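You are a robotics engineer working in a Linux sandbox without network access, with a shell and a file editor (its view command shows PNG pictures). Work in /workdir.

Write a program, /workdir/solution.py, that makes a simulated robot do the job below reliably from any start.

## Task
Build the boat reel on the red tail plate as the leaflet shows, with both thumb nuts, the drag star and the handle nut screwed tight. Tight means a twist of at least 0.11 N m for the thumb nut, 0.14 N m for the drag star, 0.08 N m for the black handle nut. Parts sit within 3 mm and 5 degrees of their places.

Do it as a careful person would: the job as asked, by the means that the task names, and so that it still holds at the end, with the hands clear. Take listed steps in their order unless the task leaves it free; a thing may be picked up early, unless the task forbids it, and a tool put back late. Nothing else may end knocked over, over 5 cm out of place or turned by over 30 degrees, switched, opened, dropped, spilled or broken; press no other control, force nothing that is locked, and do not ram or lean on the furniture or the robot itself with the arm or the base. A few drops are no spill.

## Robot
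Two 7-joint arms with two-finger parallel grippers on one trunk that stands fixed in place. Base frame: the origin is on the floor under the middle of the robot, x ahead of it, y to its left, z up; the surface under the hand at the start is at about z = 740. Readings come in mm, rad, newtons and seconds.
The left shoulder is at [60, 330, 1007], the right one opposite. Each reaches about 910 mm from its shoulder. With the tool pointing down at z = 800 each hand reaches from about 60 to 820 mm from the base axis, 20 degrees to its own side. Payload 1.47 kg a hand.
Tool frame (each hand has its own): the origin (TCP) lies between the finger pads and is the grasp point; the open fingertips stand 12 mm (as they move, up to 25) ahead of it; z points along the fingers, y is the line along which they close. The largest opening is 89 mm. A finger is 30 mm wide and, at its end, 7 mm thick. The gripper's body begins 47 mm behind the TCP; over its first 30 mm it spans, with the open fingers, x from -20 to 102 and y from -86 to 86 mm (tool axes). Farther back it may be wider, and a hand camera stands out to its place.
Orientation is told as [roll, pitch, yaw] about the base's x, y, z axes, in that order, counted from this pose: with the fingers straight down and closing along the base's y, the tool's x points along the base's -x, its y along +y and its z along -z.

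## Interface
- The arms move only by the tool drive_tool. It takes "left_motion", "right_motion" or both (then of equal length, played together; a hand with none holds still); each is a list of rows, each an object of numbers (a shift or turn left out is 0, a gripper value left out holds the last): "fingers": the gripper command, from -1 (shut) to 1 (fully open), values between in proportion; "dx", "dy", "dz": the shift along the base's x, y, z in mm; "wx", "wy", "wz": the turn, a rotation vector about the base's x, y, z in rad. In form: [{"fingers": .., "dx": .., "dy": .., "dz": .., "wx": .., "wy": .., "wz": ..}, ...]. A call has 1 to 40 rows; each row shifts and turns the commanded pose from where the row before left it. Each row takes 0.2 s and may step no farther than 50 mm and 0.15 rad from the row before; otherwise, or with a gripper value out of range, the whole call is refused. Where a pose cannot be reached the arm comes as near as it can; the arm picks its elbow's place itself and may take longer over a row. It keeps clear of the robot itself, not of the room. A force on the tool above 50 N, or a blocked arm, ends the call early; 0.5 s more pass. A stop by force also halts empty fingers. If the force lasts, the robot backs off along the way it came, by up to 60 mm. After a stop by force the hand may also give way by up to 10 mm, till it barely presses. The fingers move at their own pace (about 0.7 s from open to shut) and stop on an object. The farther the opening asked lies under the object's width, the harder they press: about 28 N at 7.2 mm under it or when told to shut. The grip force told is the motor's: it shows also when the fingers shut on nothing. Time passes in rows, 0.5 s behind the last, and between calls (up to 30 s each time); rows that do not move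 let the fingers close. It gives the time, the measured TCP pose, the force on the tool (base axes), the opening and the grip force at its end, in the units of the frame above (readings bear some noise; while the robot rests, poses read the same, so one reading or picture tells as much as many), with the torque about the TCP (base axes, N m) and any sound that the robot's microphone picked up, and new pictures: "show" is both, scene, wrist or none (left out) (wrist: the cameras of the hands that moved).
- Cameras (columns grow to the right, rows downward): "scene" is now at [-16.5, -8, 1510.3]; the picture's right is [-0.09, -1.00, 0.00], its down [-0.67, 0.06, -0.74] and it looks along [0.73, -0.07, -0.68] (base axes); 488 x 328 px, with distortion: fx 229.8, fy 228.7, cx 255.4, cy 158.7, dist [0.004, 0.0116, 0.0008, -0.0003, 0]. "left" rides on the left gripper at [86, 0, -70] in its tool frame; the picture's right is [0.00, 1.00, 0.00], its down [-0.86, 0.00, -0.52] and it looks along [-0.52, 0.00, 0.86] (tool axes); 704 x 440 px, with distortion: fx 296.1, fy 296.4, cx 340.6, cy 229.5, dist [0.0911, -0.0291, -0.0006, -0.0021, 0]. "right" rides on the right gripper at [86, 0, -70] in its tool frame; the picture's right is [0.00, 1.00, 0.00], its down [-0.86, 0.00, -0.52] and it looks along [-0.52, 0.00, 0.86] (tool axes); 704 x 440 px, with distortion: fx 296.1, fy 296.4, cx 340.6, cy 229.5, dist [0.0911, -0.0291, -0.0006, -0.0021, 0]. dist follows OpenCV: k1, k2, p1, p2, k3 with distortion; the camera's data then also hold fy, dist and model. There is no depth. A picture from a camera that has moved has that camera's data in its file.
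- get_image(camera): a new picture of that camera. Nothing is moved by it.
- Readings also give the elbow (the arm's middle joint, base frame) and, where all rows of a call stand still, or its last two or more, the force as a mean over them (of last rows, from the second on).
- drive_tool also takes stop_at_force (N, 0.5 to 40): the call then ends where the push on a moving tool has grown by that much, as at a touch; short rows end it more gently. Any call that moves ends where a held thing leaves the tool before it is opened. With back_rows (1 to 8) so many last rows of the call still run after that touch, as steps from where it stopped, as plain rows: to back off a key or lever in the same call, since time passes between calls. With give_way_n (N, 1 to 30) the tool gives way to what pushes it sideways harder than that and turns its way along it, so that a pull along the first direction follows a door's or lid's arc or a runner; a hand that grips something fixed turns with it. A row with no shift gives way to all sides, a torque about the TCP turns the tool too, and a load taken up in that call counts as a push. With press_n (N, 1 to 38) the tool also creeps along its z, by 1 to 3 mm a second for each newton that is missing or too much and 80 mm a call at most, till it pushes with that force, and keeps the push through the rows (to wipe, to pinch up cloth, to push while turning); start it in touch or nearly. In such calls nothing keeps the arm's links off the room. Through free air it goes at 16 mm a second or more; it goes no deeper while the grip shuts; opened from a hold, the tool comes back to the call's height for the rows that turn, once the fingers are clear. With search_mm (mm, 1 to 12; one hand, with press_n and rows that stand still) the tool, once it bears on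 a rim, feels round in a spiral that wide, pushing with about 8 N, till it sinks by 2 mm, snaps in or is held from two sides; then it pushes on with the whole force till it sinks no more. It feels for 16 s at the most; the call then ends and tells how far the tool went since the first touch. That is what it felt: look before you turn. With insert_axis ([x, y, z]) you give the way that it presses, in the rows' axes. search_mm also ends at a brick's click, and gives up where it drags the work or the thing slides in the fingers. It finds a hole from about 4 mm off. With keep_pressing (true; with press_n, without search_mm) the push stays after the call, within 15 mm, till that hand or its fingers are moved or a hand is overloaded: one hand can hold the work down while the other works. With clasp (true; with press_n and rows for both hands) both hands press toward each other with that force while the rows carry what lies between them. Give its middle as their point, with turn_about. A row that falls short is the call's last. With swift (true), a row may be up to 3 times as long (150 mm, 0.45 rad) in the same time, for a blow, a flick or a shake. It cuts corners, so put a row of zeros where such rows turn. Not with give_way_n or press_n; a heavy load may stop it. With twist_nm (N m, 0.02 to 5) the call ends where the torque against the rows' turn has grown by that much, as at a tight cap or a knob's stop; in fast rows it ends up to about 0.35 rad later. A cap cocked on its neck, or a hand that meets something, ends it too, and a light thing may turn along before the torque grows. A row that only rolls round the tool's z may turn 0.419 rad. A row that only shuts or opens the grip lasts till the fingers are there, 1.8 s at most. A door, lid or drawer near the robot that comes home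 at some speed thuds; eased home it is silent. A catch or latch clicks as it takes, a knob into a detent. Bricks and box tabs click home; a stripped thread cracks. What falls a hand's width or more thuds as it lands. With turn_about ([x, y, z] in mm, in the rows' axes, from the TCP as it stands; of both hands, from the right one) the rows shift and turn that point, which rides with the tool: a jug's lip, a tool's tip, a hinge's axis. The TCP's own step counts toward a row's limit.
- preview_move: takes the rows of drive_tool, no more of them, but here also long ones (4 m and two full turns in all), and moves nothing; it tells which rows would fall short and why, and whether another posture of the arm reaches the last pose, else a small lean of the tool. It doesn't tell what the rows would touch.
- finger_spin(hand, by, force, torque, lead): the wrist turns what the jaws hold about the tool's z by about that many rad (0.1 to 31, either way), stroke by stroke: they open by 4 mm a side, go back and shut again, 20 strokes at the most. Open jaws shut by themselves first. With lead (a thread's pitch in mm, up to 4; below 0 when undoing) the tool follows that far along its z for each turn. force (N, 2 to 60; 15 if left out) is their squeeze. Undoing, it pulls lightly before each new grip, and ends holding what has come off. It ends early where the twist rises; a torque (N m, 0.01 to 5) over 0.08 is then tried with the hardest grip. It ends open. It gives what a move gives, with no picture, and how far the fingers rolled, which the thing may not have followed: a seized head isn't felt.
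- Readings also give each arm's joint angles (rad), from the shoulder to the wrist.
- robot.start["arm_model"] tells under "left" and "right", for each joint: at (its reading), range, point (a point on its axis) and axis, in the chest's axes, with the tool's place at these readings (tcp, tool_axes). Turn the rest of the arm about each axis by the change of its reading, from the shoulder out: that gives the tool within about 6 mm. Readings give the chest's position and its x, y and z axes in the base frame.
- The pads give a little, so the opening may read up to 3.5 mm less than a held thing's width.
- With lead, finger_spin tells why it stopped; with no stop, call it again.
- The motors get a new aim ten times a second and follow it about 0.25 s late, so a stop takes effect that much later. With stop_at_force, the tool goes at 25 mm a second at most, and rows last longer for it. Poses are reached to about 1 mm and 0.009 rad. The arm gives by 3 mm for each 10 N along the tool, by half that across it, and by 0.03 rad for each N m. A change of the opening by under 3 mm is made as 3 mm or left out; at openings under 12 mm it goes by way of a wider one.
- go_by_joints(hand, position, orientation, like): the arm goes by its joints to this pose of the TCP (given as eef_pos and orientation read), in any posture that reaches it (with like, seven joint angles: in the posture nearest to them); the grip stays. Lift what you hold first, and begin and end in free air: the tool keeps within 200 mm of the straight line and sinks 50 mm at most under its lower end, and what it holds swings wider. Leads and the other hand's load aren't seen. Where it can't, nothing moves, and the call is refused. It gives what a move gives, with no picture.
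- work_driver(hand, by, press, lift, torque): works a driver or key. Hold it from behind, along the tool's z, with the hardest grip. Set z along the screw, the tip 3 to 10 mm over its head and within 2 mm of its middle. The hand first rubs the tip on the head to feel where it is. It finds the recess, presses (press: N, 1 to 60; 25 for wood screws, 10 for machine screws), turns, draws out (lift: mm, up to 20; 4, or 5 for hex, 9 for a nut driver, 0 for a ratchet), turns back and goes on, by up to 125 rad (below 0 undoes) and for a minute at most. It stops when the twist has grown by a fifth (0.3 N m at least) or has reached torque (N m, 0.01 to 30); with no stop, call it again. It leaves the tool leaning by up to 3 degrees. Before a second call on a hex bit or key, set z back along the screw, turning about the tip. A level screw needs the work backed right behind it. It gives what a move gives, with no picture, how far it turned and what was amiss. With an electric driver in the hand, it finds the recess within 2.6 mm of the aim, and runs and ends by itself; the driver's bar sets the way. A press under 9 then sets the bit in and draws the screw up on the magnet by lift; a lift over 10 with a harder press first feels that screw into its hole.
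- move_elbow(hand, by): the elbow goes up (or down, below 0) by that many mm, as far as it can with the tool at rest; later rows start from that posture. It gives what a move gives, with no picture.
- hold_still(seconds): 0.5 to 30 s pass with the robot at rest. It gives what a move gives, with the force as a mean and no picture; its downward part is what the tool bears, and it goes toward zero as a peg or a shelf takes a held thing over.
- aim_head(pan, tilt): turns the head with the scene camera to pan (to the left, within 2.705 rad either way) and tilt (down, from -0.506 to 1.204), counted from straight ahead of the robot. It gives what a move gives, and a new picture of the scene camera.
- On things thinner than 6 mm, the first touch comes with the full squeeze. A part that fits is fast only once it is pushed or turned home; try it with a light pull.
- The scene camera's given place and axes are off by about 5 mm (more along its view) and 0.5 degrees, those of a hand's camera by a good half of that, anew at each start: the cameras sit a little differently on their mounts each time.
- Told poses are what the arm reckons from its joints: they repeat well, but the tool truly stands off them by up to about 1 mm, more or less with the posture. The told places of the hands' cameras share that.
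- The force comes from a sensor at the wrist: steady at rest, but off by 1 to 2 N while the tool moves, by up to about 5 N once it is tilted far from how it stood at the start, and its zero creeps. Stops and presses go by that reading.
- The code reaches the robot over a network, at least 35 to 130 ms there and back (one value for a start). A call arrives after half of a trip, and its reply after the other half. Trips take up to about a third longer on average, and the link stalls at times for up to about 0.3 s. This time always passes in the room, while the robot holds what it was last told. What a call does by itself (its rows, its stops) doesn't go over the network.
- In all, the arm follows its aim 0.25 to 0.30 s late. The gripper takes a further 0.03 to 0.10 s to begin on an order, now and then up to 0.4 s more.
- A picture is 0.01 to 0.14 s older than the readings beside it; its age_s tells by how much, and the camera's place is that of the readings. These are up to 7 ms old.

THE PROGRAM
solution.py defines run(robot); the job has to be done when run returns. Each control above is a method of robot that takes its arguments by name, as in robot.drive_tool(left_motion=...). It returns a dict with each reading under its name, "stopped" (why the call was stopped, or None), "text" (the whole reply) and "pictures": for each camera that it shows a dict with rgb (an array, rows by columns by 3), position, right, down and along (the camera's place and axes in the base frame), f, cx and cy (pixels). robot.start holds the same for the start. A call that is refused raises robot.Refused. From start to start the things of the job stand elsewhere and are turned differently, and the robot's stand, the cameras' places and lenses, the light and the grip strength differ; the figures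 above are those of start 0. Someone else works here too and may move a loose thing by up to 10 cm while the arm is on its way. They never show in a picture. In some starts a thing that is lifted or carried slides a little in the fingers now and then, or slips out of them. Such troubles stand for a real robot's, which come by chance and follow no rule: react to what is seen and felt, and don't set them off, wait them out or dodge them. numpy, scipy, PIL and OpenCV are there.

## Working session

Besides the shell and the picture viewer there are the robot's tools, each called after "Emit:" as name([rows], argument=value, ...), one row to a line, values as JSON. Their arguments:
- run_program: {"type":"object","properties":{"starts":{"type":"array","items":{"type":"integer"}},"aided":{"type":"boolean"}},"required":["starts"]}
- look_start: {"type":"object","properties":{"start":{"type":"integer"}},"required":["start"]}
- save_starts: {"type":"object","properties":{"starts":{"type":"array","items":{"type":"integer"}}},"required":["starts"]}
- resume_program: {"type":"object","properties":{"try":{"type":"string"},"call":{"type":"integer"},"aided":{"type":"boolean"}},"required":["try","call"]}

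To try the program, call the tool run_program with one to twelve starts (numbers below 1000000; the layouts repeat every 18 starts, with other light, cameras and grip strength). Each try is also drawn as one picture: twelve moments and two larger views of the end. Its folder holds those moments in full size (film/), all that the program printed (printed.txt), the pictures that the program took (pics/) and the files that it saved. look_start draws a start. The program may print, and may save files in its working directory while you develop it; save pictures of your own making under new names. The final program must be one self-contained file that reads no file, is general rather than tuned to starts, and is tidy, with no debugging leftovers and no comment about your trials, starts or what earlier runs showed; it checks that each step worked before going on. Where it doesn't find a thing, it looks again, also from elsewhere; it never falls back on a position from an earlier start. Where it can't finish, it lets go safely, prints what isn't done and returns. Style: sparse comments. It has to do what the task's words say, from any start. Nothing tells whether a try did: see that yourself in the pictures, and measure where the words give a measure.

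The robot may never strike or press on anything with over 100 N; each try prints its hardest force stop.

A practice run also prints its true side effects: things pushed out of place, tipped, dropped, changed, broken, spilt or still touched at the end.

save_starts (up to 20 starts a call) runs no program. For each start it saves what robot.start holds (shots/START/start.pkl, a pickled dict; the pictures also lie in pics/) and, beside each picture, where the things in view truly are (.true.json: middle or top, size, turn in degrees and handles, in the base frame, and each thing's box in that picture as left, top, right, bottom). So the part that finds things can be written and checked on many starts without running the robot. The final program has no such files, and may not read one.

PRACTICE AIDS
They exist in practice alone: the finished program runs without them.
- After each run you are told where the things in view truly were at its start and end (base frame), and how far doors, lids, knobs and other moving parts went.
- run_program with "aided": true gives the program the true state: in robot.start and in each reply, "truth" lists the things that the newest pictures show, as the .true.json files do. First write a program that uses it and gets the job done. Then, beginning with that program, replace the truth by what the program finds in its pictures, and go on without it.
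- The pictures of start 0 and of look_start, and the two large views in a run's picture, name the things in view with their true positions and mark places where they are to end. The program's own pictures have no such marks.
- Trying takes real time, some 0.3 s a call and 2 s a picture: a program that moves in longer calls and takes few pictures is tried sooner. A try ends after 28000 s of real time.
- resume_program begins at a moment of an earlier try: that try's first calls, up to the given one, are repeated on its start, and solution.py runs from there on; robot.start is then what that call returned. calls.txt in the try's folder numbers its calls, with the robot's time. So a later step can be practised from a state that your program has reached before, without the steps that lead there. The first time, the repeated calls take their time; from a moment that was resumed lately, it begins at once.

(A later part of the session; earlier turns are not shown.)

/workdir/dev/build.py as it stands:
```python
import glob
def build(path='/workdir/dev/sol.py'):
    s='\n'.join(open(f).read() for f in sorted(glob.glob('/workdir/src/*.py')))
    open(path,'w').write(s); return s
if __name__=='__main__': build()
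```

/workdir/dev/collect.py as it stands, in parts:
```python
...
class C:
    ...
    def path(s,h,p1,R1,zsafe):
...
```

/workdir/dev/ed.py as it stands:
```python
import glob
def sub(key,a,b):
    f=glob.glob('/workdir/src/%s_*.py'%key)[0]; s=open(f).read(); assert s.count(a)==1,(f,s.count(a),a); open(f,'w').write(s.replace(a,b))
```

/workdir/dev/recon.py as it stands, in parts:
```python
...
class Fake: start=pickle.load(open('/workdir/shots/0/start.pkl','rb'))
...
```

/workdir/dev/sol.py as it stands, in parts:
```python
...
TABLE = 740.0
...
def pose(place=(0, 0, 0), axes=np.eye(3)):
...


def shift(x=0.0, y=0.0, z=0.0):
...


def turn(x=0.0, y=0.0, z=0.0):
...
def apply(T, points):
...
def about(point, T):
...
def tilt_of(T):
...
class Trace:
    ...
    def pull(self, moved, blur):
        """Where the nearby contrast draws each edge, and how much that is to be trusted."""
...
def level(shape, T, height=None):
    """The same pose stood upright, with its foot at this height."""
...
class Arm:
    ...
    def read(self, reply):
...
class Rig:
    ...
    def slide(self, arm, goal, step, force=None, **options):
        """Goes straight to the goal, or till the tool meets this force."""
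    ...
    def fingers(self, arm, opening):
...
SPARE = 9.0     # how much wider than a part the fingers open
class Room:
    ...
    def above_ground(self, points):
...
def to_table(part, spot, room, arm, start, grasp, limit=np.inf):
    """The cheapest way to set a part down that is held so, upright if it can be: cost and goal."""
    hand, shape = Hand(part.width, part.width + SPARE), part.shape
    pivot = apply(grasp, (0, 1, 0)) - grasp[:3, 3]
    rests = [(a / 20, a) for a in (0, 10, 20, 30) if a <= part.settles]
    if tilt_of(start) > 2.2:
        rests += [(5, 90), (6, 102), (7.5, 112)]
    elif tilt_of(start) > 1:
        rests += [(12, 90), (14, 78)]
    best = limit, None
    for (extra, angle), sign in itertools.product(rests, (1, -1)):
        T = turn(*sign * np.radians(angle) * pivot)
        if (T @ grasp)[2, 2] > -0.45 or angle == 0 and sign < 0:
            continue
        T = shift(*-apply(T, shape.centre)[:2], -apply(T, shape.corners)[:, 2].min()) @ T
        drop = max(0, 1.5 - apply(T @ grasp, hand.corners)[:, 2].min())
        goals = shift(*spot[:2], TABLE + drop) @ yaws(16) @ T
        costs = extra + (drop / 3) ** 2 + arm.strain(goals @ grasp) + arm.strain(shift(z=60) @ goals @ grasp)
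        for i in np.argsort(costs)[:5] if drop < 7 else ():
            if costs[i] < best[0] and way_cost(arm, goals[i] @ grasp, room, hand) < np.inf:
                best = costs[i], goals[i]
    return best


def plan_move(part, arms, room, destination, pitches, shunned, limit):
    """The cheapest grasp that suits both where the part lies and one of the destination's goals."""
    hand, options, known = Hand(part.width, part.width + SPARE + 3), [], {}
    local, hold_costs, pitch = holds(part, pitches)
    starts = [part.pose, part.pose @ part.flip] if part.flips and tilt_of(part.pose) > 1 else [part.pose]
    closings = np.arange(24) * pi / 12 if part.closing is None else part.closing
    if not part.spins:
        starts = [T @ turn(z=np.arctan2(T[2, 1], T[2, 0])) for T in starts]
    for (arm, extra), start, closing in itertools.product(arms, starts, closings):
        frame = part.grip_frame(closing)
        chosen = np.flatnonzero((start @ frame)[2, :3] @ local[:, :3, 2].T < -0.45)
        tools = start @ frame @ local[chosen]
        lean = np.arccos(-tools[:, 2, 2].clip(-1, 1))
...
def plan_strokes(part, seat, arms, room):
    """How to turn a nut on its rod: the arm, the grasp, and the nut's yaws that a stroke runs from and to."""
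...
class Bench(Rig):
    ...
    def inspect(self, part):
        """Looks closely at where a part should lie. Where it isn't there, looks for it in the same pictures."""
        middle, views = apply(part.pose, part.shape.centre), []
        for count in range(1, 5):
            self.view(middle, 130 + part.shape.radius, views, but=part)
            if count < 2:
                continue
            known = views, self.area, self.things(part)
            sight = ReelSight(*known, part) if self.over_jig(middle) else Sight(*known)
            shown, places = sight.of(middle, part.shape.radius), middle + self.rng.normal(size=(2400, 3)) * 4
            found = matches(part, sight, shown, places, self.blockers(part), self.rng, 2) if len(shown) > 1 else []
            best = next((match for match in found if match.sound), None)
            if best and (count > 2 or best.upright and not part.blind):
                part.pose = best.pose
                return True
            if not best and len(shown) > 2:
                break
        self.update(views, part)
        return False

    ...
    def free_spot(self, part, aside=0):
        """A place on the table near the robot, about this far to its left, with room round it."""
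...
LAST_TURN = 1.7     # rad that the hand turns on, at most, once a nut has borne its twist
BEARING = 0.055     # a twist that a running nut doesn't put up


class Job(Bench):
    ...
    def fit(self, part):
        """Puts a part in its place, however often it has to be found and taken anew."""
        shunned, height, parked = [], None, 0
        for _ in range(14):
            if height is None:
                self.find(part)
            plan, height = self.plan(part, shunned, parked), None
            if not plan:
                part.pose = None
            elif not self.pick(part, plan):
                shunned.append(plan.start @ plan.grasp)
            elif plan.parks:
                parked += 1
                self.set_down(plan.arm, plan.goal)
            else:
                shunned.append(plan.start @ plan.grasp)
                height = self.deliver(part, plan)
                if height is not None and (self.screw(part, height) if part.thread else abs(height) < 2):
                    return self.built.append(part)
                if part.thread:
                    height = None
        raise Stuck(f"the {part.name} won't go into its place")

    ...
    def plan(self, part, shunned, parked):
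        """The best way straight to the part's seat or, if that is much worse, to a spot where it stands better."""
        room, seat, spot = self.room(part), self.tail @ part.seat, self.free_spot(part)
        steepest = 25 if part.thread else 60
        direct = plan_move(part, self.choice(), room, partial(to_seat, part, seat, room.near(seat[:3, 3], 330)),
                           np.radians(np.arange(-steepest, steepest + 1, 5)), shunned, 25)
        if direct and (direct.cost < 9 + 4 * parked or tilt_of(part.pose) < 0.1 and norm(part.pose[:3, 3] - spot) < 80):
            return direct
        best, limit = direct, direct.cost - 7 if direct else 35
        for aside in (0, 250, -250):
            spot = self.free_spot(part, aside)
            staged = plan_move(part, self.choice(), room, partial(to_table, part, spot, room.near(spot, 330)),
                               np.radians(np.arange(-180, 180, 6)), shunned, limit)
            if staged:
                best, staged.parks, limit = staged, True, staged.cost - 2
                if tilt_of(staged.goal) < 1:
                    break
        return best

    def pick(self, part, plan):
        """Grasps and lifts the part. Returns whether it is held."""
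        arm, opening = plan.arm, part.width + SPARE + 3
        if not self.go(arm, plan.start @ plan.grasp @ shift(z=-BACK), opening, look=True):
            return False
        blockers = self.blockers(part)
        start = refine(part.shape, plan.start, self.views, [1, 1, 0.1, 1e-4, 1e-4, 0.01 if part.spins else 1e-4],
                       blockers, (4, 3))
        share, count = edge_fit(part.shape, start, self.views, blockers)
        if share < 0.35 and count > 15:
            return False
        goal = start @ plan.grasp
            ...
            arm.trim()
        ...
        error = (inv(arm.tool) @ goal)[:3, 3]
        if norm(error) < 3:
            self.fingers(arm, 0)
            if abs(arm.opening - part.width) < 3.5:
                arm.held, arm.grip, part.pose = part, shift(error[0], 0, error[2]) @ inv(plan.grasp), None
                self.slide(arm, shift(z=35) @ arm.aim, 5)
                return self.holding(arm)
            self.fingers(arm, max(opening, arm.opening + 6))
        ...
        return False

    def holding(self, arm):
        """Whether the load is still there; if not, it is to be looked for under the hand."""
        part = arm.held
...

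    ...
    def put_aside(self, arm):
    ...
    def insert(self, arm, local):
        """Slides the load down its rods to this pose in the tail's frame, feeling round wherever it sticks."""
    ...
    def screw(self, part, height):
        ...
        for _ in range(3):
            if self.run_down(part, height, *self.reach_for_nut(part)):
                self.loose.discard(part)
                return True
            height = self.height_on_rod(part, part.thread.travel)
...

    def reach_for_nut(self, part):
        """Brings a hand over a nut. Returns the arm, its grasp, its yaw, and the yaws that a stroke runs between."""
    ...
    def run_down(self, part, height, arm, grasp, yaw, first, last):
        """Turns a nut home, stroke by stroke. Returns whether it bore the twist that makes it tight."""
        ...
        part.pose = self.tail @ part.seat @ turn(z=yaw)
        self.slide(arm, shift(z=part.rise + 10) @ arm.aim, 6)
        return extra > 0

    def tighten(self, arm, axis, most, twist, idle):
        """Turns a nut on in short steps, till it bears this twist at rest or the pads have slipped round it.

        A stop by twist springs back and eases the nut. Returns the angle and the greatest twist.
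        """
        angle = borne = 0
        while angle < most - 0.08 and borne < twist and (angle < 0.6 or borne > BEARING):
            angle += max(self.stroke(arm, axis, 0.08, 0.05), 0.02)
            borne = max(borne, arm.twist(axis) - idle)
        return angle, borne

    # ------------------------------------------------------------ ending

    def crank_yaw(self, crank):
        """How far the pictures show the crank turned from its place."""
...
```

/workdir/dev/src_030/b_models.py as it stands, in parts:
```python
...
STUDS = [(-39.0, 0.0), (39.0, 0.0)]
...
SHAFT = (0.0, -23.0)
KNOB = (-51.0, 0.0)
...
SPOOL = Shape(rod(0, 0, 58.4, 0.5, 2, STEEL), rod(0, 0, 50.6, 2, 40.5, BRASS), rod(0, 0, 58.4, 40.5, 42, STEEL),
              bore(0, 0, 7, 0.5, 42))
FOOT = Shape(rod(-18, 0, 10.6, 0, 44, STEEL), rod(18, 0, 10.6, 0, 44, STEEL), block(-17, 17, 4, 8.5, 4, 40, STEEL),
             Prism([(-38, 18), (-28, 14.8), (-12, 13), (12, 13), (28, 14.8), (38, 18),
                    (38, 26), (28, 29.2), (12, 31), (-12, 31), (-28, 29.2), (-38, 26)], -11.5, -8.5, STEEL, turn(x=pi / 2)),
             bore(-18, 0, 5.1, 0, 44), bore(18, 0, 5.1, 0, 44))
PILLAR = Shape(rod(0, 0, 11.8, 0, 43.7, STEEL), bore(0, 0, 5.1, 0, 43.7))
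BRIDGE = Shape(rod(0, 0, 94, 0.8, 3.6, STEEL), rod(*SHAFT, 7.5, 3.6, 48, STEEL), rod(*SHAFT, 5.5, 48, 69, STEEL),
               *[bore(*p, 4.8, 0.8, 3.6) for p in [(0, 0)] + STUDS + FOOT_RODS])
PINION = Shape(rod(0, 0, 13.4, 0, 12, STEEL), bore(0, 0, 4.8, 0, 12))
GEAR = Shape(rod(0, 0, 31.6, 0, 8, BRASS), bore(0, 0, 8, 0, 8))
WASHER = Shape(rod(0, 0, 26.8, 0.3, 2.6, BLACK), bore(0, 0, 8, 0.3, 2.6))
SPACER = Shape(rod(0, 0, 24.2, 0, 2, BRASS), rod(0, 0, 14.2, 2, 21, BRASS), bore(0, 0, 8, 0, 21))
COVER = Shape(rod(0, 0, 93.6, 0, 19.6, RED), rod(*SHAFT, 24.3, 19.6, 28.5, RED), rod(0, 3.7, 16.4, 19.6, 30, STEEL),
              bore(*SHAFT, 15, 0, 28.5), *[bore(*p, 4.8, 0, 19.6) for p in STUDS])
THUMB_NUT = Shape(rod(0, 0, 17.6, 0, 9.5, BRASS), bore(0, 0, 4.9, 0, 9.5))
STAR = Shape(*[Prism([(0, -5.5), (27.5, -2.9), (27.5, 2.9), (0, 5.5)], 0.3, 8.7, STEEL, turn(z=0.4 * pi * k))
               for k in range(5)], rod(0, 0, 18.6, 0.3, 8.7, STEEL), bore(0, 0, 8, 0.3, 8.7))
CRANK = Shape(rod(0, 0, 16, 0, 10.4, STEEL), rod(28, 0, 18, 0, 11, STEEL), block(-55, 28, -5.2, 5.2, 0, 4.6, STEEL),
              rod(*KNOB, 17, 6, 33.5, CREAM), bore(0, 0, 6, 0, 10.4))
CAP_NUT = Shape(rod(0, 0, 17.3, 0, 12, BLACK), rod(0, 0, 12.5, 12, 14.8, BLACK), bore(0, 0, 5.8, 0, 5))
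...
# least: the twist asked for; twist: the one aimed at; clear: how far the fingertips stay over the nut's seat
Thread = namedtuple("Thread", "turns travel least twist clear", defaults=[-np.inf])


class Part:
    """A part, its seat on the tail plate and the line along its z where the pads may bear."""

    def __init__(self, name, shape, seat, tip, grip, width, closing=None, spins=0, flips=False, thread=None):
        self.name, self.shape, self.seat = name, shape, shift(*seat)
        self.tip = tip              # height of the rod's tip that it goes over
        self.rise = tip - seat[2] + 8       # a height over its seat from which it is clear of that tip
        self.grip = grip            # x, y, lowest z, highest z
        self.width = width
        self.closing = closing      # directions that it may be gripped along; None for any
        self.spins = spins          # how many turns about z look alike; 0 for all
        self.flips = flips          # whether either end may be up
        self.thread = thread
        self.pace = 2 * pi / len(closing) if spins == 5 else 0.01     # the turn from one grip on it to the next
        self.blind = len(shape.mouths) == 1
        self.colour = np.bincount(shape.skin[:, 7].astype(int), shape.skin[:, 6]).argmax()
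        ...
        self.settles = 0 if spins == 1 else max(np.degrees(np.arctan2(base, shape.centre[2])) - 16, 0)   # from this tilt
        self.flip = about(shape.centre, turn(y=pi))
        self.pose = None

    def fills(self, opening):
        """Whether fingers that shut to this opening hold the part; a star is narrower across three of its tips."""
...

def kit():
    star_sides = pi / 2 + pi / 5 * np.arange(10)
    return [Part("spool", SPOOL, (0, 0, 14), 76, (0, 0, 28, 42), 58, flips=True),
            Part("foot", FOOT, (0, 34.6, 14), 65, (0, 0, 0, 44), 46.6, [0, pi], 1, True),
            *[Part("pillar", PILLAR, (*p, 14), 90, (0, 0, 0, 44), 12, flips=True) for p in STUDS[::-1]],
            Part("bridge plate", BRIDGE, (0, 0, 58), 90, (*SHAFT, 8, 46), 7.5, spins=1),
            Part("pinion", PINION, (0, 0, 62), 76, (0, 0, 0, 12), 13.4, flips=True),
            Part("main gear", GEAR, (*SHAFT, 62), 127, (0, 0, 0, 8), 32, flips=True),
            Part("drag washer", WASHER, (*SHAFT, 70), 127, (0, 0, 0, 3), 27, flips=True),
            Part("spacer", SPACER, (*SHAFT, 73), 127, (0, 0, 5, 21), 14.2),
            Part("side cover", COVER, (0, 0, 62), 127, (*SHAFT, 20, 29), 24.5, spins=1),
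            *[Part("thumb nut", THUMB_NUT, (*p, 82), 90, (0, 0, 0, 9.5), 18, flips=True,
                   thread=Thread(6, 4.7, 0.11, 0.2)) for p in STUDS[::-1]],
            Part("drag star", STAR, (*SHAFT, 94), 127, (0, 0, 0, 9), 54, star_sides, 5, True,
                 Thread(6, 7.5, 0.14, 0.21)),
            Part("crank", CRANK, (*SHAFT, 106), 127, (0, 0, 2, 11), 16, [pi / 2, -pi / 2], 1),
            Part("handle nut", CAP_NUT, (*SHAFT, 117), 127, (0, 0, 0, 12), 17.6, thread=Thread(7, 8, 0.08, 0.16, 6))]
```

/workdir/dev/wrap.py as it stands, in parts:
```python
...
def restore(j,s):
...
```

View /workdir/v/c1.png

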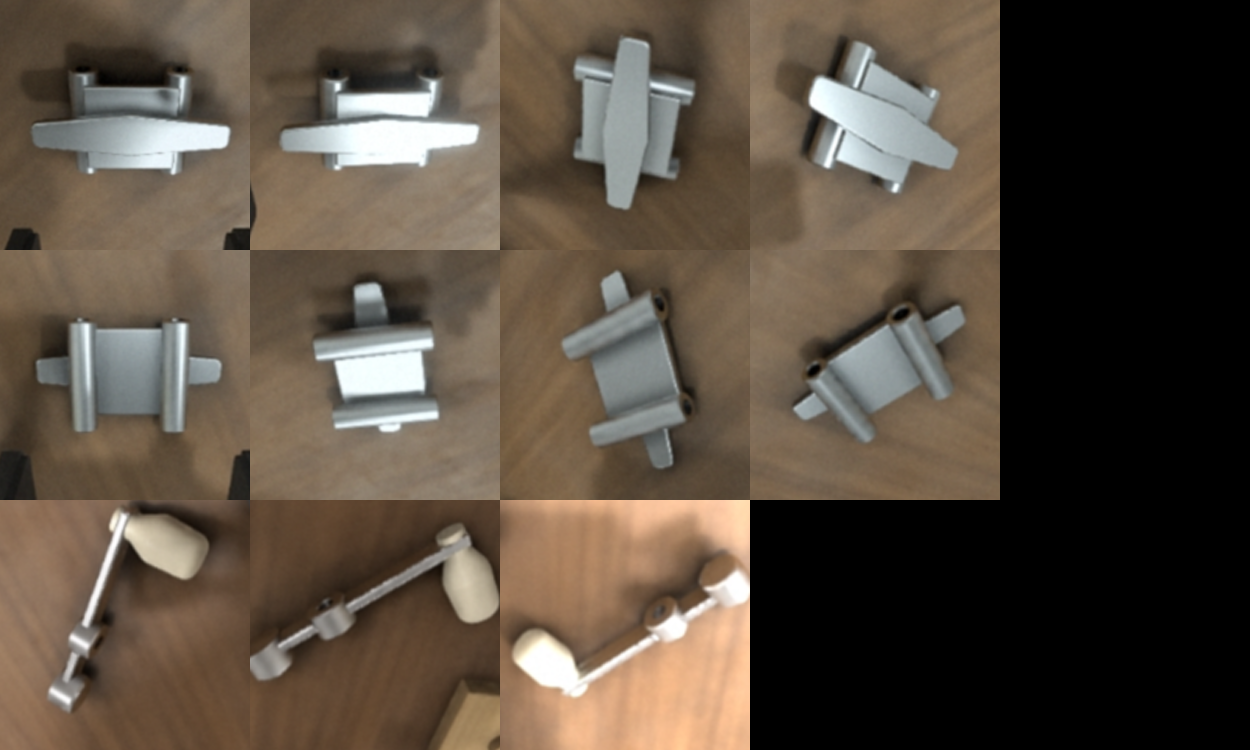

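View /workdir/v/c2.png

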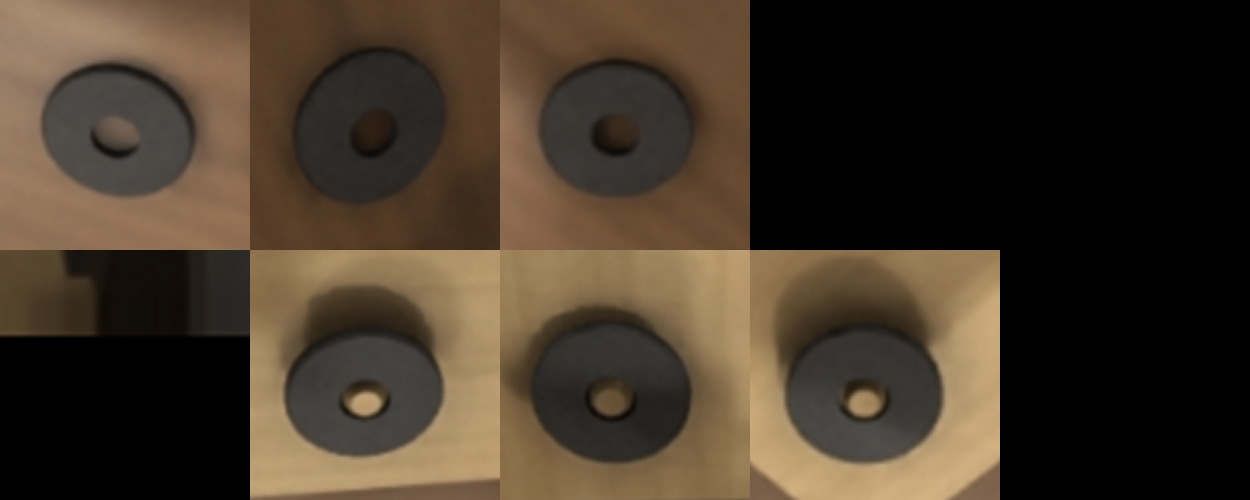

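```bash
cd /workdir; cat > /tmp/e1.py <<'E'
import sys; sys.path.insert(0,'/workdir/dev')
from ed import sub
sub('b','''Thread = namedtuple("Thread", "turns travel least twist clear", defaults=[-np.inf])


class Part:
    """A part, its seat on the tail plate and the line along its z where the pads may bear."""

    def __init__(self, name, shape, seat, tip, grip, width, closing=None, spins=0, flips=False, thread=None):
''','''Thread = namedtuple("Thread", "turns travel least twist clear", defaults=[-np.inf])
# line: x, y, lowest z and highest z of where the pads may bear; closing: the directions to grip along, None for any
Grip = namedtuple("Grip", "line width closing", defaults=[None])


class Part:
    """A part and its seat on the tail plate. It is fitted by its first grip; a second one serves to stand it up."""

    def __init__(self, name, shape, seat, tip, *grips, spins=0, flips=False, thread=None):
''')
sub('b','''        self.grip = grip            # x, y, lowest z, highest z
        self.width = width
        self.closing = closing      # directions that it may be gripped along; None for any
        self.spins = spins          # how many turns about z look alike; 0 for all
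        self.flips = flips          # whether either end may be up
        self.thread = thread
        self.pace = 2 * pi / len(closing) if spins == 5 else 0.01     # the turn from one grip on it to the next
''','''        self.grips = grips
        self.grip, self.width, self.closing = grips[0]
        self.spins = spins          # how many turns about z look alike; 0 for all
        self.flips = flips          # whether its ends look alike
        self.tracked = False        # whether they have been told apart by touch
        self.thread = thread
        self.pace = pi / 5 if shape is STAR else 0.01       # the turn from one grip on it to the next
''')
sub('b','''        self.flip = about(shape.centre, turn(y=pi))
        self.pose = None
''','''        self.flip = about(shape.centre, turn(x=pi) if shape is STAR else turn(y=pi))
        self.pose = None

    def use_grip(self, index):
        self.grip, self.width, self.closing = self.grips[index]
''')
s=open('/workdir/src/b_models.py').read()
s=s[:s.index('def kit():')]+'''def kit():
    star_sides = pi / 2 + pi / 5 * np.arange(10)
    return [Part("spool", SPOOL, (0, 0, 14), 76, Grip((0, 0, 28, 42), 58), flips=True),
            Part("foot", FOOT, (0, 34.6, 14), 65, Grip((0, 0, 0, 44), 46.6, [0, pi]), Grip((0, 10, 18, 26), 76, [0, pi]),
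                 spins=1, flips=True),
            *[Part("pillar", PILLAR, (*p, 14), 90, Grip((0, 0, 0, 44), 12), flips=True) for p in STUDS[::-1]],
            Part("bridge plate", BRIDGE, (0, 0, 58), 90, Grip((*SHAFT, 8, 46), 7.5), spins=1),
            Part("pinion", PINION, (0, 0, 62), 76, Grip((0, 0, 0, 12), 13.4), flips=True),
            Part("main gear", GEAR, (*SHAFT, 62), 127, Grip((0, 0, 0, 8), 32), flips=True),
            Part("drag washer", WASHER, (*SHAFT, 70), 127, Grip((0, 0, 0, 3), 27), flips=True),
            Part("spacer", SPACER, (*SHAFT, 73), 127, Grip((0, 0, 5, 21), 14.2)),
            Part("side cover", COVER, (0, 0, 62), 127, Grip((*SHAFT, 20, 29), 24.5), spins=1),
            *[Part("thumb nut", THUMB_NUT, (*p, 82), 90, Grip((0, 0, 0, 9.5), 18), flips=True,
                   thread=Thread(6, 4.7, 0.11, 0.2)) for p in STUDS[::-1]],
            Part("drag star", STAR, (*SHAFT, 94), 127, Grip((0, 0, 0, 9), 54, star_sides), spins=5, flips=True,
                 thread=Thread(6, 7.5, 0.14, 0.21)),
            Part("crank", CRANK, (*SHAFT, 106), 127, Grip((0, 0, 2, 11), 16, [pi / 2, -pi / 2]),
                 Grip((*KNOB, 18, 32), 17), spins=1),
            Part("handle nut", CAP_NUT, (*SHAFT, 117), 127, Grip((0, 0, 0, 12), 17.6), thread=Thread(7, 8, 0.08, 0.16, 6))]
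'''
open('/workdir/src/b_models.py','w').write(s)
sub('f','rests += [(5, 90), (6, 102), (7.5, 112)]','rests += [(3, part.settles + 6), (5, 90), (6, 102), (7.5, 112), (18, 180)]')
sub('f','if part.flips and tilt_of(part.pose) > 1 else [part.pose]','if part.flips and not part.tracked and tilt_of(part.pose) > 1 else [part.pose]')
sub('f','''    starts = [part.pose, part.pose @ part.flip] if part.flips and not part.tracked and tilt_of(part.pose) > 1 else [part.pose]
''','''    either_end = part.flips and not part.tracked and tilt_of(part.pose) > 1
    starts = [part.pose, part.pose @ part.flip] if either_end else [part.pose]
''')
sub('g','''                part.pose = best.pose
                return True
''','''                agrees = best.pose[:3, 2] @ part.pose[:3, 2] > -0.25
                part.pose = best.pose if agrees or not part.tracked else best.pose @ part.flip
                return True
''')
sub('h','for _ in range(14):','for _ in range(20):')
sub('h','''        room, seat, spot = self.room(part), self.tail @ part.seat, self.free_spot(part)
        steepest''','''        part.use_grip(0)
        room, seat, spot = self.room(part), self.tail @ part.seat, self.free_spot(part)
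        steepest''')
sub('h','''        best, limit = direct, direct.cost - 7 if direct else 35
        for aside in (0, 250, -250):
''','''        best = self.plan_parking(part, room, shunned, direct.cost - 7 if direct else 35) or direct
        if len(part.grips) > 1 and (not best or parked and tilt_of(best.goal) > 1):
            part.use_grip(1)
            righting = self.plan_parking(part, room, shunned, 35)
            if righting and (not best or tilt_of(righting.goal) < 1):
                return righting
            part.use_grip(0)
        return best

    def plan_parking(self, part, room, shunned, limit):
        best = None
        for aside in (0, 250, -250):
''')
sub('h','''        if norm(error) < 3:
            self.fingers(arm, 0)
            if abs(arm.opening - part.width) < 3.5:
''','''        if norm(error) < 3:
            if part.shape is WASHER and self.room(part).above_ground(apply(start, WASHER.corners)) < 2:
                self.pinch_up(arm, part.width)
            self.fingers(arm, 0)
            if abs(arm.opening - part.width) < 3.5 and not self.stopped:
''')
sub('h','''    def holding(self, arm):
''','''    def pinch_up(self, arm, width):
        """Takes a thin part off the ground, with the fingertips pressed down lest they ride up over it."""
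        self.slide(arm, shift(z=-PINCH) @ arm.aim, 1.5)
        self.fingers(arm, width - 3)
        self.slide(arm, shift(z=PINCH + 6) @ arm.aim, 2)

    def holding(self, arm):
''')
sub('h','''BEARING = 0.055     # a twist that a running nut doesn't put up
''','''BEARING = 0.055     # a twist that a running nut doesn't put up
PINCH = 3.5         # how much deeper a hand aims to press its fingertips to the ground
''')
sub('h','''            if self.run_down(part, height, *self.reach_for_nut(part)):
                self.loose.discard(part)
''','''            arm, *strokes = self.reach_for_nut(part)
            tight = self.run_down(part, height, arm, *strokes)
            if not tight and part.flips and self.comes_off(part, arm):
                self.put_aside(arm)
                return False
            self.slide(arm, shift(z=part.rise + 10) @ arm.aim, 6)
            if tight:
                self.loose.discard(part)
''')
sub('h','''        self.slide(arm, shift(z=part.rise + 10) @ arm.aim, 6)
        return extra > 0
''','''        return extra > 0

    def comes_off(self, part, arm):
        """Tries a nut that has spun freely with a light pull. If it comes off its rod, it was upside down."""
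        rest, grip = arm.aim, inv(arm.tool) @ part.pose @ part.flip
        self.fingers(arm, 0)
        if part.fills(arm.opening):
            free = arm.force
            self.slide(arm, shift(z=2) @ rest, 1)
            if arm.force[2] > free[2] - 1.5 and self.slide(arm, shift(z=part.rise + 10) @ rest, 1.2, 3):
                arm.held, arm.grip, part.pose, part.tracked = part, grip, None, True
                return True
            self.slide(arm, rest, 1)
        self.fingers(arm, part.width + SPARE)
        return False
''')
E
python3 /tmp/e1.py && python3 dev/build.py; cat dev/scene.py; ls runs/030_start110/ck* runs/030_start119/ck* runs/030_start112/ck*; grep -h -B3 "BITES True w[-0-9.]* False" runs/026*/log.txt | grep -v "^#\|^--" | cut -c1-140 | head -0; for p in spool foot pillar bridge_plate side_cover main_gear; do grep -h -B2 "PICK True" runs/026_start8[0-4]/log.txt | grep " $p " | grep -o "F\[[^]]*\]" | tr '\n' ' ' | cut -c1-200; echo $p; done
```

```text
import sys,time,pickle; sys.path.insert(0,'/workdir/dev')
from data import *
SC=pickle.load(open('/workdir/dev/scenes.pkl','rb'))
class Fake:
    start=pickle.load(open('/workdir/shots/0/start.pkl','rb'))
def job_of(run):
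    s=SC[run]; j=Job(Fake()); j.jig,j.tail,j.leaflet=s['jig'],s['tail'],s['leaflet']; j.planks=[(PLANKS[k],T) for k,T in s['planks'].items()]
    j.area=(j.jig[:2,3]-[345,620],j.jig[:2,3]+[330,620])
    for p,T in zip(j.parts,s['poses']): p.pose=T
    for a in j.arms: a.aim=a.tool=a.home; a.joints=np.array([-0.23,0.2,0,1.8,0,1.2,-0.2])
    return j
def desc(arm,T):
    l,y=lean_and_yaw(T); sp,ro,be=arm.posture(T); return '[%s ln%.0f sp%.0f ro%.1f]'%(' '.join('%.0f'%v for v in T[:3,3]),np.degrees(norm(l)),sp,ro)
runs/030_start110/ck234.pkl
runs/030_start110/ck25.pkl
runs/030_start110/ck40.pkl
runs/030_start112/ck114.pkl
runs/030_start112/ck161.pkl
runs/030_start112/ck193.pkl
runs/030_start112/ck220.pkl
runs/030_start112/ck238.pkl
runs/030_start112/ck25.pkl
runs/030_start112/ck252.pkl
runs/030_start112/ck325.pkl
runs/030_start112/ck341.pkl
runs/030_start112/ck358.pkl
runs/030_start112/ck51.pkl
runs/030_start112/ck547.pkl
runs/030_start112/ck719.pkl
runs/030_start112/ck934.pkl
runs/030_start119/ck1008.pkl
runs/030_start119/ck1080.pkl
runs/030_start119/ck114.pkl
runs/030_start119/ck127.pkl
runs/030_start119/ck1343.pkl
runs/030_start119/ck25.pkl
runs/030_start119/ck443.pkl
runs/030_start119/ck457.pkl
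runs/030_start119/ck471.pkl
runs/030_start119/ck523.pkl
runs/030_start119/ck557.pkl
runs/030_start119/ck61.pkl
runs/030_start119/ck673.pkl
runs/030_start119/ck75.pkl
runs/030_start119/ck89.pkl
F[0.6 0.7 0.3] F[-0.2 0.3 -0.7] F[0.0 0.2 -0.1] F[-0.2 0.0 -1.3] F[-0.2 -0.3 0.1] F[-0.1 -0.2 -1.7] F[0.8 0.1 0.5] F[0.4 0.1 -0.7] F[0.0 0.1 0.0] F[0.1 0.1 -1.3] 
spool
F[0.2 0.4 0.5] F[0.1 0.4 -0.1] F[-0.3 0.6 0.2] F[-0.5 0.4 -0.6] F[0.0 -0.5 -0.5] F[-0.3 -0.3 -1.1] F[0.1 0.0 0.2] F[0.1 -0.1 -0.6] F[0.0 0.1 2.0] F[0.2 -0.1 -1.0] 
foot
F[0.0 0.1 0.4] F[0.2 0.2 -0.3] F[0.1 0.3 -0.2] F[0.5 0.4 -0.3] F[-0.3 0.7 0.5] F[-0.2 0.6 -0.3] F[-0.2 0.5 0.4] F[0.0 0.4 0.0] F[0.1 -0.4 0.2] F[0.1 -0.2 -0.1] F[0.1 -0.2 0.3] F[-0.1 -0.2 0.0] F[0.1 0
pillar
F[0.3 0.7 -0.1] F[0.3 0.4 -0.7] F[0.0 0.3 0.2] F[-0.4 0.1 -0.8] F[0.0 -0.1 0.5] F[0.1 -0.6 -0.7] F[-0.1 0.1 0.4] F[0.1 0.1 -1.0] F[-0.5 -1.0 0.2] F[-0.5 -0.6 -1.4] 
bridge_plate
F[0.0 0.0 0.7] F[0.0 -0.1 -0.3] F[-0.2 -0.2 -0.1] F[0.0 0.2 -0.9] F[0.3 0.8 0.0] F[0.0 0.3 -0.8] F[0.0 0.4 0.3] F[0.2 0.2 -0.5] F[-0.1 0.2 0.3] F[0.1 0.3 -0.3] 
side_cover
F[-0.3 0.2 0.2] F[0.1 0.2 -0.6] F[-0.6 -0.1 1.9] F[-0.4 -0.2 -1.1] F[-0.1 -0.3 0.1] F[-0.3 -0.3 -0.3] F[-0.1 0.1 0.5] F[0.0 0.2 -0.5] F[0.1 0.1 0.1] F[0.0 0.1 -0.4] 
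main_gear
```

```bash
cd /workdir; cat > /tmp/pl.py <<'E'
import sys,pickle,time; sys.path.insert(0,'/workdir/dev')
import recon; from recon import *
def load(ck):
    j=Job(Fake()); W.restore(j,pickle.load(open('/workdir/runs/%s.pkl'%ck,'rb')))
    for a in j.arms: a.joints=np.array([-0.23,0.2,0,1.8,0,1.2,-0.2])
    return j
def lay(p,R,xy,yaw):
    T=turn(z=yaw)@R; T=shift(*-apply(T,p.shape.centre)[:2],-apply(T,p.shape.corners)[:,2].min())@T
    return shift(*xy,TABLE)@T
def chain(j,p,n=4):
    for k in range(n):
        P=j.plan(p,[],k)
        if not P or not P.parks: break
        p.pose=P.goal
        if tilt_of(p.pose)<np.radians(p.settles+8): p.pose=level(p.shape,p.pose,TABLE)
        print('   width',p.width)
if __name__=='__main__':
    w=sys.argv[1]
    if w=='foot':
        j=load('030_start110/ck234'); p=j.parts[1]
        for xy,yaw in(((450,-20),0.8),((508,104),0),((450,-20),2)):
            print('foot'); p.pose=lay(p,turn(x=pi/2),xy,yaw); print(p.pose[2]); chain(j,p)
    if w=='crank':
        j=load('030_start119/ck1343'); p=j.parts[13]
        for xy,yaw,t in(((459,-135),-2.5,81),((459,-135),0,-81),((480,100),1,81),((730,60),2,81)):
            print('crank'); p.pose=lay(p,turn(x=np.radians(t)),xy,yaw); chain(j,p)
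    if w=='nut':
        j=load('030_start119/ck673')
        for i in (11,12):
            p=j.parts[i]; p.tracked=True
            a=j.arms[0]; S=sol_strokes=plan_strokes(p,j.tail@p.seat,[(a,0)],j.room(p)); grip=inv(S[1])@p.flip
            spot=j.free_spot(p); c,goal=to_table(p,spot,j.room(p),a,j.tail@p.seat@p.flip,inv(grip)); print(p.name,'aside',c,np.degrees(tilt_of(goal)),goal[:3,3])
            p.pose=goal; chain(j,p)
E
(python3 /tmp/pl.py foot > /tmp/o1 2>&1 & python3 /tmp/pl.py crank > /tmp/o2 2>&1; wait; python3 /tmp/pl.py nut >/tmp/o3 2>&1); cat /tmp/o1 /tmp/o2 /tmp/o3 | cut -c1-170
```

```text
foot
[  0.    1.    0.  745.3]
# PLAN 3s foot right PARK c14.7 [431 -2 765 ln0 sp420 ro1.6] [468 -2 765 ln0 sp448 ro0.1] goal z745 t90 tipz 48.0
   width 46.6
# PLAN 6s foot left PARK c4.2 [454 -16 769 ln36 sp486 ro0.9] [431 -28 768 ln54 sp430 ro2.3] goal z740 t0 tipz 18.0
   width 76
# PLAN 0s foot left  c0.7 [450 -20 796 ln0 sp450 ro1.1] [641 38 822 ln0 sp577 ro-1.1] goal z766 t0 tipz 33.0
foot
[  0.    1.    0.  745.3]
# PLAN 2s foot right PARK c14.5 [508 78 765 ln0 sp530 ro0.8] [424 -20 765 ln0 sp402 ro-0.7] goal z745 t90 tipz 48.0
   width 46.6
# PLAN 6s foot left PARK c6.1 [444 -20 769 ln36 sp394 ro-1.4] [431 -28 768 ln54 sp430 ro2.3] goal z740 t0 tipz 18.0
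   width 76
# PLAN 0s foot left  c0.7 [450 -20 796 ln0 sp450 ro1.1] [641 38 822 ln0 sp577 ro-1.1] goal z766 t0 tipz 33.0
foot
[  0.    1.    0.  745.3]
# PLAN 3s foot right PARK c14.8 [474 -9 765 ln0 sp448 ro-0.2] [469 -1 765 ln0 sp449 ro0.1] goal z745 t90 tipz -4.5
   width 46.6
# PLAN 7s foot left PARK c4.2 [454 -16 769 ln36 sp486 ro0.9] [431 -28 768 ln54 sp430 ro2.3] goal z740 t0 tipz 18.0
   width 76
# PLAN 0s foot left  c0.7 [450 -20 796 ln0 sp450 ro1.1] [641 38 822 ln0 sp577 ro-1.1] goal z766 t0 tipz 33.0
crank
# PLAN 3s crank right PARK c2.9 [478 -94 772 ln39 sp424 ro-2.2] [375 31 781 ln42 sp580 ro0.2] goal z740 t0 tipz 22.0
   width 17
# PLAN 0s crank right  c-0.0 [415 -4 768 ln0 sp406 ro-1.1] [591 -71 886 ln0 sp530 ro-0.5] goal z858 t0 tipz 3.0
crank
# PLAN 3s crank right PARK c3.2 [419 -118 772 ln27 sp415 ro0.7] [404 43 777 ln54 sp430 ro-2.3] goal z740 t0 tipz 22.0
   width 17
# PLAN 0s crank left  c1.0 [401 -10 768 ln0 sp406 ro-1.2] [591 -71 886 ln0 sp603 ro0.6] goal z858 t0 tipz 3.0
crank
# PLAN 9s crank right PARK c12.3 [464 63 772 ln3 sp485 ro-1.4] [440 -21 768 ln6 sp440 ro0.1] goal z749 t90 tipz 24.0
   width 17
# PLAN 5s crank right PARK c5.1 [442 -19 774 ln30 sp550 ro0.1] [436 242 770 ln60 sp546 ro2.1] goal z740 t0 tipz 17.0
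   width 17
# PLAN 1s crank right  c2.9 [379 246 770 ln15 sp536 ro2.3] [592 -71 888 ln15 sp592 ro-0.4] goal z858 t0 tipz 6.0
crank
# PLAN 9s crank right PARK c13.4 [748 25 773 ln21 sp615 ro-0.1] [440 20 770 ln12 sp427 ro1.5] goal z749 t90 tipz 27.0
   width 17
# PLAN 5s crank right PARK c3.9 [436 30 771 ln30 sp506 ro0.8] [435 245 772 ln60 sp546 ro2.0] goal z740 t0 tipz 20.0
   width 17
# PLAN 1s crank right  c2.9 [379 246 770 ln15 sp536 ro2.3] [592 -71 888 ln15 sp592 ro-0.4] goal z858 t0 tipz 6.0
# STROKES ('left', '120 deg', '[550 -51 861 ln0 sp554 ro1.2]')
thumb nut aside 18.000004176613274 180.0 [450.   -0.  749.5]
# PLAN 9s thumb nut right PARK c11.7 [454 4 769 ln6 sp467 ro0.1] [414 250 766 ln62 sp549 ro-2.1] goal z754 t112 tipz 5.0
   width 18
# PLAN 7s thumb nut left PARK c7.0 [449 250 770 ln22 sp418 ro0.1] [419 -230 767 ln60 sp533 ro2.1] goal z746 t30 tipz 11.0
   width 18
# PLAN 1s thumb nut right  c1.3 [437 -229 769 ln5 sp336 ro0.2] [553 -47 863 ln5 sp523 ro0.5] goal z834 t0 tipz 4.0
# STROKES ('left', '225 deg', '[591 -73 868 ln0 sp600 ro1.7]')
drag star aside 18.36443129477041 180.0 [421.3  -1.3 750.5]
# PLAN 12s drag star right PARK c10.4 [423 -13 769 ln42 sp378 ro2.1] [431 16 781 ln36 sp587 ro0.2] goal z765 t102 tipz -2.0
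   width 54
# PLAN 8s drag star left PARK c4.6 [414 -11 786 ln36 sp475 ro-0.8] [399 -4 768 ln46 sp375 ro2.2] goal z748 t20 tipz 3.0
   width 54
# PLAN 0s drag star right  c0.6 [423 6 764 ln0 sp418 ro0.1] [593 -66 870 ln0 sp530 ro0.8] goal z846 t0 tipz 2.0
```

```bash
cd /workdir; cat > /tmp/e2.py <<'E'
import sys; sys.path.insert(0,'/workdir/dev')
from ed import sub
sub('f','''        rests += [(3, part.settles + 6), (5, 90), (6, 102), (7.5, 112), (18, 180)]
''','''        rests += [(3, part.settles + 6), (5, 84 if shape is STAR else 90), (18, 180)]
        rests += [(cost, a) for cost, a in ((6, 102), (7.5, 112)) if a < 148 - part.settles]
''')
sub('g','> -0.25','> -0.05')
E
python3 /tmp/e2.py; python3 dev/build.py; python3 /tmp/pl.py nut | cut -c1-150; for r in 90 117; do grep -n "EXTRA VIEWS" -A14 runs/030_start$r/log.txt | cut -c1-90; ls runs/030_start$r/ck*; grep -n "INDUCED DROP pinion" -A22 runs/030_start$r/log.txt | cut -c1-130; done
```

```text
# STROKES ('left', '120 deg', '[550 -51 861 ln0 sp554 ro1.2]')
thumb nut aside 18.000004176613274 180.0 [450.   -0.  749.5]
# PLAN 9s thumb nut right PARK c14.5 [450 8 769 ln18 sp496 ro0.7] [413 250 767 ln60 sp548 ro-2.1] goal z755 t102 tipz 4.0
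   width 18
# PLAN 3s thumb nut left PARK c6.3 [448 250 773 ln30 sp452 ro0.1] [438 -5 770 ln42 sp408 ro2.1] goal z748 t30 tipz 6.0
   width 18
# PLAN 1s thumb nut right  c0.6 [450 0 768 ln0 sp435 ro0.8] [552 -49 862 ln0 sp501 ro0.5] goal z834 t0 tipz 3.0
# STROKES ('left', '225 deg', '[591 -73 868 ln0 sp600 ro1.7]')
drag star aside 18.360011329355764 180.0 [391.3 -81.3 750.5]
# PLAN 9s drag star right PARK c9.9 [384 -74 768 ln36 sp362 ro0.9] [397 250 772 ln60 sp543 ro-2.1] goal z764 t84 tipz 0.0
   width 54
# PLAN 5s drag star left PARK c3.9 [430 250 785 ln24 sp409 ro0.1] [395 -68 770 ln40 sp417 ro-2.0] goal z748 t20 tipz 5.0
   width 54
# PLAN 0s drag star right  c1.1 [393 -73 765 ln0 sp345 ro0.5] [594 -63 871 ln0 sp532 ro0.8] goal z846 t0 tipz 3.0
357:# EXTRA VIEWS
358-250 827.9 pinion  {'swift': True} r[626.9 76.1 855.8|0.461 -0.551 -1.208] F[0.9 0.7 0.
359-251 831.8 pinion  {'swift': True} r[540.4 -460.7 980.6|0.002 0.000 -3.138] F[0.7 -0.1 
360-252 833.6 pinion go_by_joints {'position': [540.0, -460.0, 980.0], 'orientation': [0, 
361-253 836.1 pinion  {'swift': True} l[689.3 100.9 861.8|0.563 -0.328 -2.707] F[-0.9 0.0 
362-254 842.5 pinion  {'swift': True} l[612.4 18.6 884.8|-0.288 -0.639 0.810] F[-1.3 1.4 0
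363-255 845.9 pinion  {'swift': True} l[679.4 54.1 882.3|-0.140 0.105 1.839] F[-0.4 0.0 -0
364-256 849.4 pinion  {'swift': True} l[538.9 460.4 979.6|0.000 0.000 3.139] F[0.2 -0.1 -0
365-257 852.3 pinion  {'swift': True} r[679.4 -1.4 839.8|-0.099 -0.679 1.484] F[1.0 -0.7 -
366-258 855.2 pinion  {'swift': True} r[720.0 -35.6 862.3|-0.563 -0.260 2.632] F[0.8 -0.3 
367-259 858.1 pinion  {'swift': True} r[539.7 -460.5 980.2|-0.003 -0.002 3.140] F[0.4 0.3 
368-# END cpu 226
runs/030_start90/ck114.pkl
runs/030_start90/ck129.pkl
runs/030_start90/ck142.pkl
runs/030_start90/ck249.pkl
runs/030_start90/ck25.pkl
runs/030_start90/ck57.pkl
runs/030_start90/ck84.pkl
240:# INDUCED DROP pinion 31 mm before
241-151 486.9 pinion  {'swift': True} l[683.7 80.7 919.5|0.002 0.002 1.639] F[-0.1 0.1 -0.1] M[-0.02 -0.01 0.00] w20.0 g0 
242-152 487.9 pinion   l[683.7 80.7 919.6|0.002 0.002 1.639] F[-0.1 0.2 -0.1] M[-0.03 -0.01 0.00] w0.0 g21 
243-# GO FAILED [688 49 866 ln0 sp621 ro-1.1] 0.38 0.79 -0.01 1.03 0.01 1.32 -1.13
244-# INSERT False h75.9
245-153 489.0 pinion   l[683.7 80.7 919.5|0.002 0.002 1.639] F[-0.1 0.2 -0.1] M[-0.04 0.00 0.00] w22.0 g0 
246-154 490.4 pinion   l[683.8 80.6 949.8|0.002 0.002 1.639] F[-0.1 0.1 -0.2] M[-0.02 -0.01 0.00] w22.0 g0 
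247-# LIES pinion [([685.0, 82.0, 820.0], 0)]
248-155 494.7 pinion  {'swift': True} l[540.0 458.9 980.2|-0.004 -0.002 3.138] F[-0.2 0.2 0.3] M[-0.02 -0.03 0.00] w22.0 g0 
249-# GO FAILED [652 103 829 ln35 sp514 ro0.6] 0.15 0.09 -0.43 1.90 0.04 1.16 -0.29
250-156 496.7 pinion  {'swift': True} l[540.0 460.2 980.3|-0.004 -0.002 3.138] F[0.0 0.3 0.2] M[-0.04 0.00 0.01] w22.0 g0 
251-157 501.5 pinion  {'swift': True} r[648.4 102.1 828.9|0.527 -0.278 -1.340] F[0.8 0.4 0.8] M[-0.03 0.18 -0.03] w88.8 g0 
252-158 506.0 pinion  {'swift': True} r[539.2 -460.9 980.5|-0.002 0.004 3.141] F[0.7 0.2 -0.2] M[-0.04 0.12 0.00] w88.8 g0 
253-159 509.8 pinion  {'swift': True} l[673.8 107.2 838.8|0.585 -0.381 -2.826] F[-0.7 0.2 -1.8] M[-0.20 -0.05 0.07] w88.8 g0 
254-160 515.1 pinion  {'swift': True} l[637.1 92.4 863.5|-0.372 -0.477 1.120] F[-0.8 1.4 0.7] M[-0.20 -0.04 -0.12] w88.8 g0 
255-# INSPECT 6s pinion False None
256-161 519.7 pinion  {'swift': True} l[539.5 461.0 980.7|0.003 0.002 -3.138] F[-0.1 0.1 0.2] M[-0.01 -0.01 0.01] w88.8 g0 
257-162 522.0 pinion  {'swift': True} l[454.4 375.5 975.8|0.000 0.002 3.140] F[-0.1 0.1 0.4] M[-0.03 0.00 0.00] w12.8 g0 r[453.6 -
258-163 523.8 pinion  {'swift': True} l[454.7 205.2 975.5|0.000 0.004 3.140] F[-0.1 0.1 0.3] M[-0.02 0.00 0.00] w12.8 g0 r[453.3 -
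259-164 525.9 pinion  {'swift': True} l[453.2 35.1 975.1|0.000 -0.005 3.142] F[-0.3 0.2 0.0] M[-0.04 -0.03 0.01] w12.8 g0 r[454.2 
260-165 527.3 pinion  {'swift': True} l[543.3 35.7 950.4|0.000 0.344 -3.140] F[-0.8 0.6 0.1] M[-0.08 -0.10 -0.02] w12.8 g0 r[542.9
261-166 529.2 pinion  {'swift': True} l[543.1 205.2 950.9|0.003 0.355 -3.140] F[-0.6 0.8 0.1] M[-0.13 -0.06 -0.05] w12.8 g0 r[543.
262-167 531.7 pinion  {'swift': True} l[543.2 374.0 950.7|0.004 0.353 -3.140] F[-0.9 0.5 0.0] M[-0.08 -0.13 -0.02] w12.8 g0 r[543.
618:# EXTRA VIEWS
619-492 1754.0 pinion  {'swift': True} l[539.2 460.2 979.7|0.004 0.004 3.138] F[-0.2 -0.8 
620-493 1757.3 pinion  {'swift': True} r[653.9 -20.2 854.4|0.208 -0.380 -1.154] F[-0.8 -0.
621-494 1761.4 pinion  {'swift': True} r[539.6 -461.4 979.9|-0.003 -0.002 3.140] F[-1.1 -1
622-495 1764.5 pinion  {'swift': True} l[689.9 1.6 866.2|0.496 -0.517 -2.595] F[-0.5 -0.6 
623-496 1770.1 pinion  {'swift': True} l[618.9 -51.3 860.0|-0.189 -0.630 1.087] F[0.0 -0.4
624-497 1773.8 pinion  {'swift': True} l[541.1 460.1 980.2|0.006 -0.002 -3.140] F[0.0 -0.5
625-498 1777.2 pinion  {'swift': True} r[713.5 -81.3 857.4|-0.260 -0.581 2.044] F[-1.3 -2.
626-499 1780.2 pinion  {'swift': True} r[642.1 -56.4 872.7|-0.153 0.244 2.946] F[-1.0 -1.4
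627-500 1785.0 pinion  {'swift': True} r[665.3 -19.0 874.2|-0.389 -0.544 0.009] F[-0.7 0.0
628-501 1789.8 pinion  {'swift': True} r[540.1 -459.2 979.0|-0.002 0.000 3.142] F[-0.9 -1.
629-# END cpu 540
runs/030_start117/ck25.pkl
runs/030_start117/ck358.pkl
runs/030_start117/ck371.pkl
runs/030_start117/ck491.pkl
runs/030_start117/ck61.pkl
runs/030_start117/ck76.pkl
runs/030_start117/ck93.pkl
491:# INDUCED DROP pinion 28 mm before
492-379 1359.5 pinion  {'swift': True} l[688.5 -18.5 921.2|0.002 0.164 1.951] F[0.3 -0.5 0.0] M[0.08 0.04 0.04] w20.0 g0 
493-380 1360.8 pinion   l[688.6 -18.4 921.2|0.002 0.164 1.951] F[0.3 -0.3 0.0] M[0.04 0.05 0.03] w0.0 g22 
494-# GO FAILED [689 -46 866 ln10 sp633 ro-0.8] 0.33 0.92 0.32 0.87 -0.15 1.25 -0.65
495-# INSERT False h77.6
496-381 1361.8 pinion   l[688.6 -18.4 921.1|0.002 0.164 1.951] F[0.2 -0.4 0.1] M[0.06 0.03 0.04] w22.0 g0 
497-382 1363.5 pinion   l[688.8 -19.1 951.7|0.002 0.164 1.951] F[-0.1 -0.3 0.2] M[0.04 -0.01 0.04] w22.0 g0 
498-# LIES pinion [([691.0, -22.0, 820.0], 0)]
499-383 1367.0 pinion  {'swift': True} l[652.5 34.0 825.9|0.532 -0.435 -2.717] F[0.3 -0.6 0.2] M[0.07 0.05 0.01] w88.8 g0 
500-384 1371.2 pinion  {'swift': True} l[655.3 26.3 835.5|-0.262 -0.288 0.857] F[0.0 -0.7 -0.2] M[0.10 -0.02 0.07] w88.8 g0 
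501-385 1375.5 pinion  {'swift': True} l[539.4 460.9 981.1|0.003 0.002 3.142] F[0.1 -0.5 0.1] M[0.07 0.01 0.03] w88.8 g0 
502-386 1379.0 pinion  {'swift': True} r[659.1 -30.0 838.0|0.189 -0.539 -1.126] F[-1.0 -0.3 0.5] M[0.08 -0.06 0.07] w88.5 g0 
503-# INSPECT 4s pinion True [709.1 -14.3 758.2] t80 y-5 TRUE d[-18.1 -7.7 61.8] t0 y-70 z814
504-# PLAN NONE
505-387 1398.9 pinion  {'swift': True} r[539.7 -460.0 980.4|-0.004 0.000 3.142] F[-1.1 -1.0 -0.8] M[0.17 -0.14 0.00] w88.5 g0 
506-388 1402.2 pinion  {'swift': True} l[454.1 464.6 973.2|0.003 -0.002 3.140] F[0.2 -0.2 0.1] M[0.03 0.03 0.03] w12.5 g0 r[454.5 
507-389 1404.8 pinion  {'swift': True} l[454.3 295.8 973.3|0.002 0.000 -3.140] F[0.1 -0.7 0.0] M[0.10 0.01 0.03] w12.5 g0 r[454.3 
508-390 1406.7 pinion  {'swift': True} l[454.3 124.7 973.7|0.002 0.000 -3.142] F[-0.2 -0.5 -0.2] M[0.07 -0.02 0.02] w12.5 g0 r[454
509-391 1408.0 pinion  {'swift': True} l[543.1 125.1 948.2|0.000 0.349 -3.140] F[0.0 -0.4 0.2] M[0.05 0.02 0.04] w12.5 g0 r[543.5 
510-392 1410.5 pinion  {'swift': True} l[543.0 295.4 947.9|-0.001 0.351 -3.140] F[-0.2 -0.7 -0.1] M[0.11 -0.04 0.07] w12.5 g0 r[54
511-393 1413.0 pinion  {'swift': True} l[543.3 464.6 947.8|-0.001 0.351 -3.140] F[-0.2 -0.6 0.3] M[0.08 -0.02 0.05] w12.5 g0 r[543
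512-394 1415.3 pinion  {'swift': True} l[618.4 465.6 940.6|-0.002 0.506 -3.140] F[-0.2 -0.4 0.1] M[0.06 -0.03 0.06] w12.5 g0 r[618
513-395 1417.8 pinion  {'swift': True} l[617.9 294.8 940.5|-0.002 0.506 -3.140] F[-0.1 -0.7 0.2] M[0.08 0.01 0.07] w12.5 g0 r[618.
```

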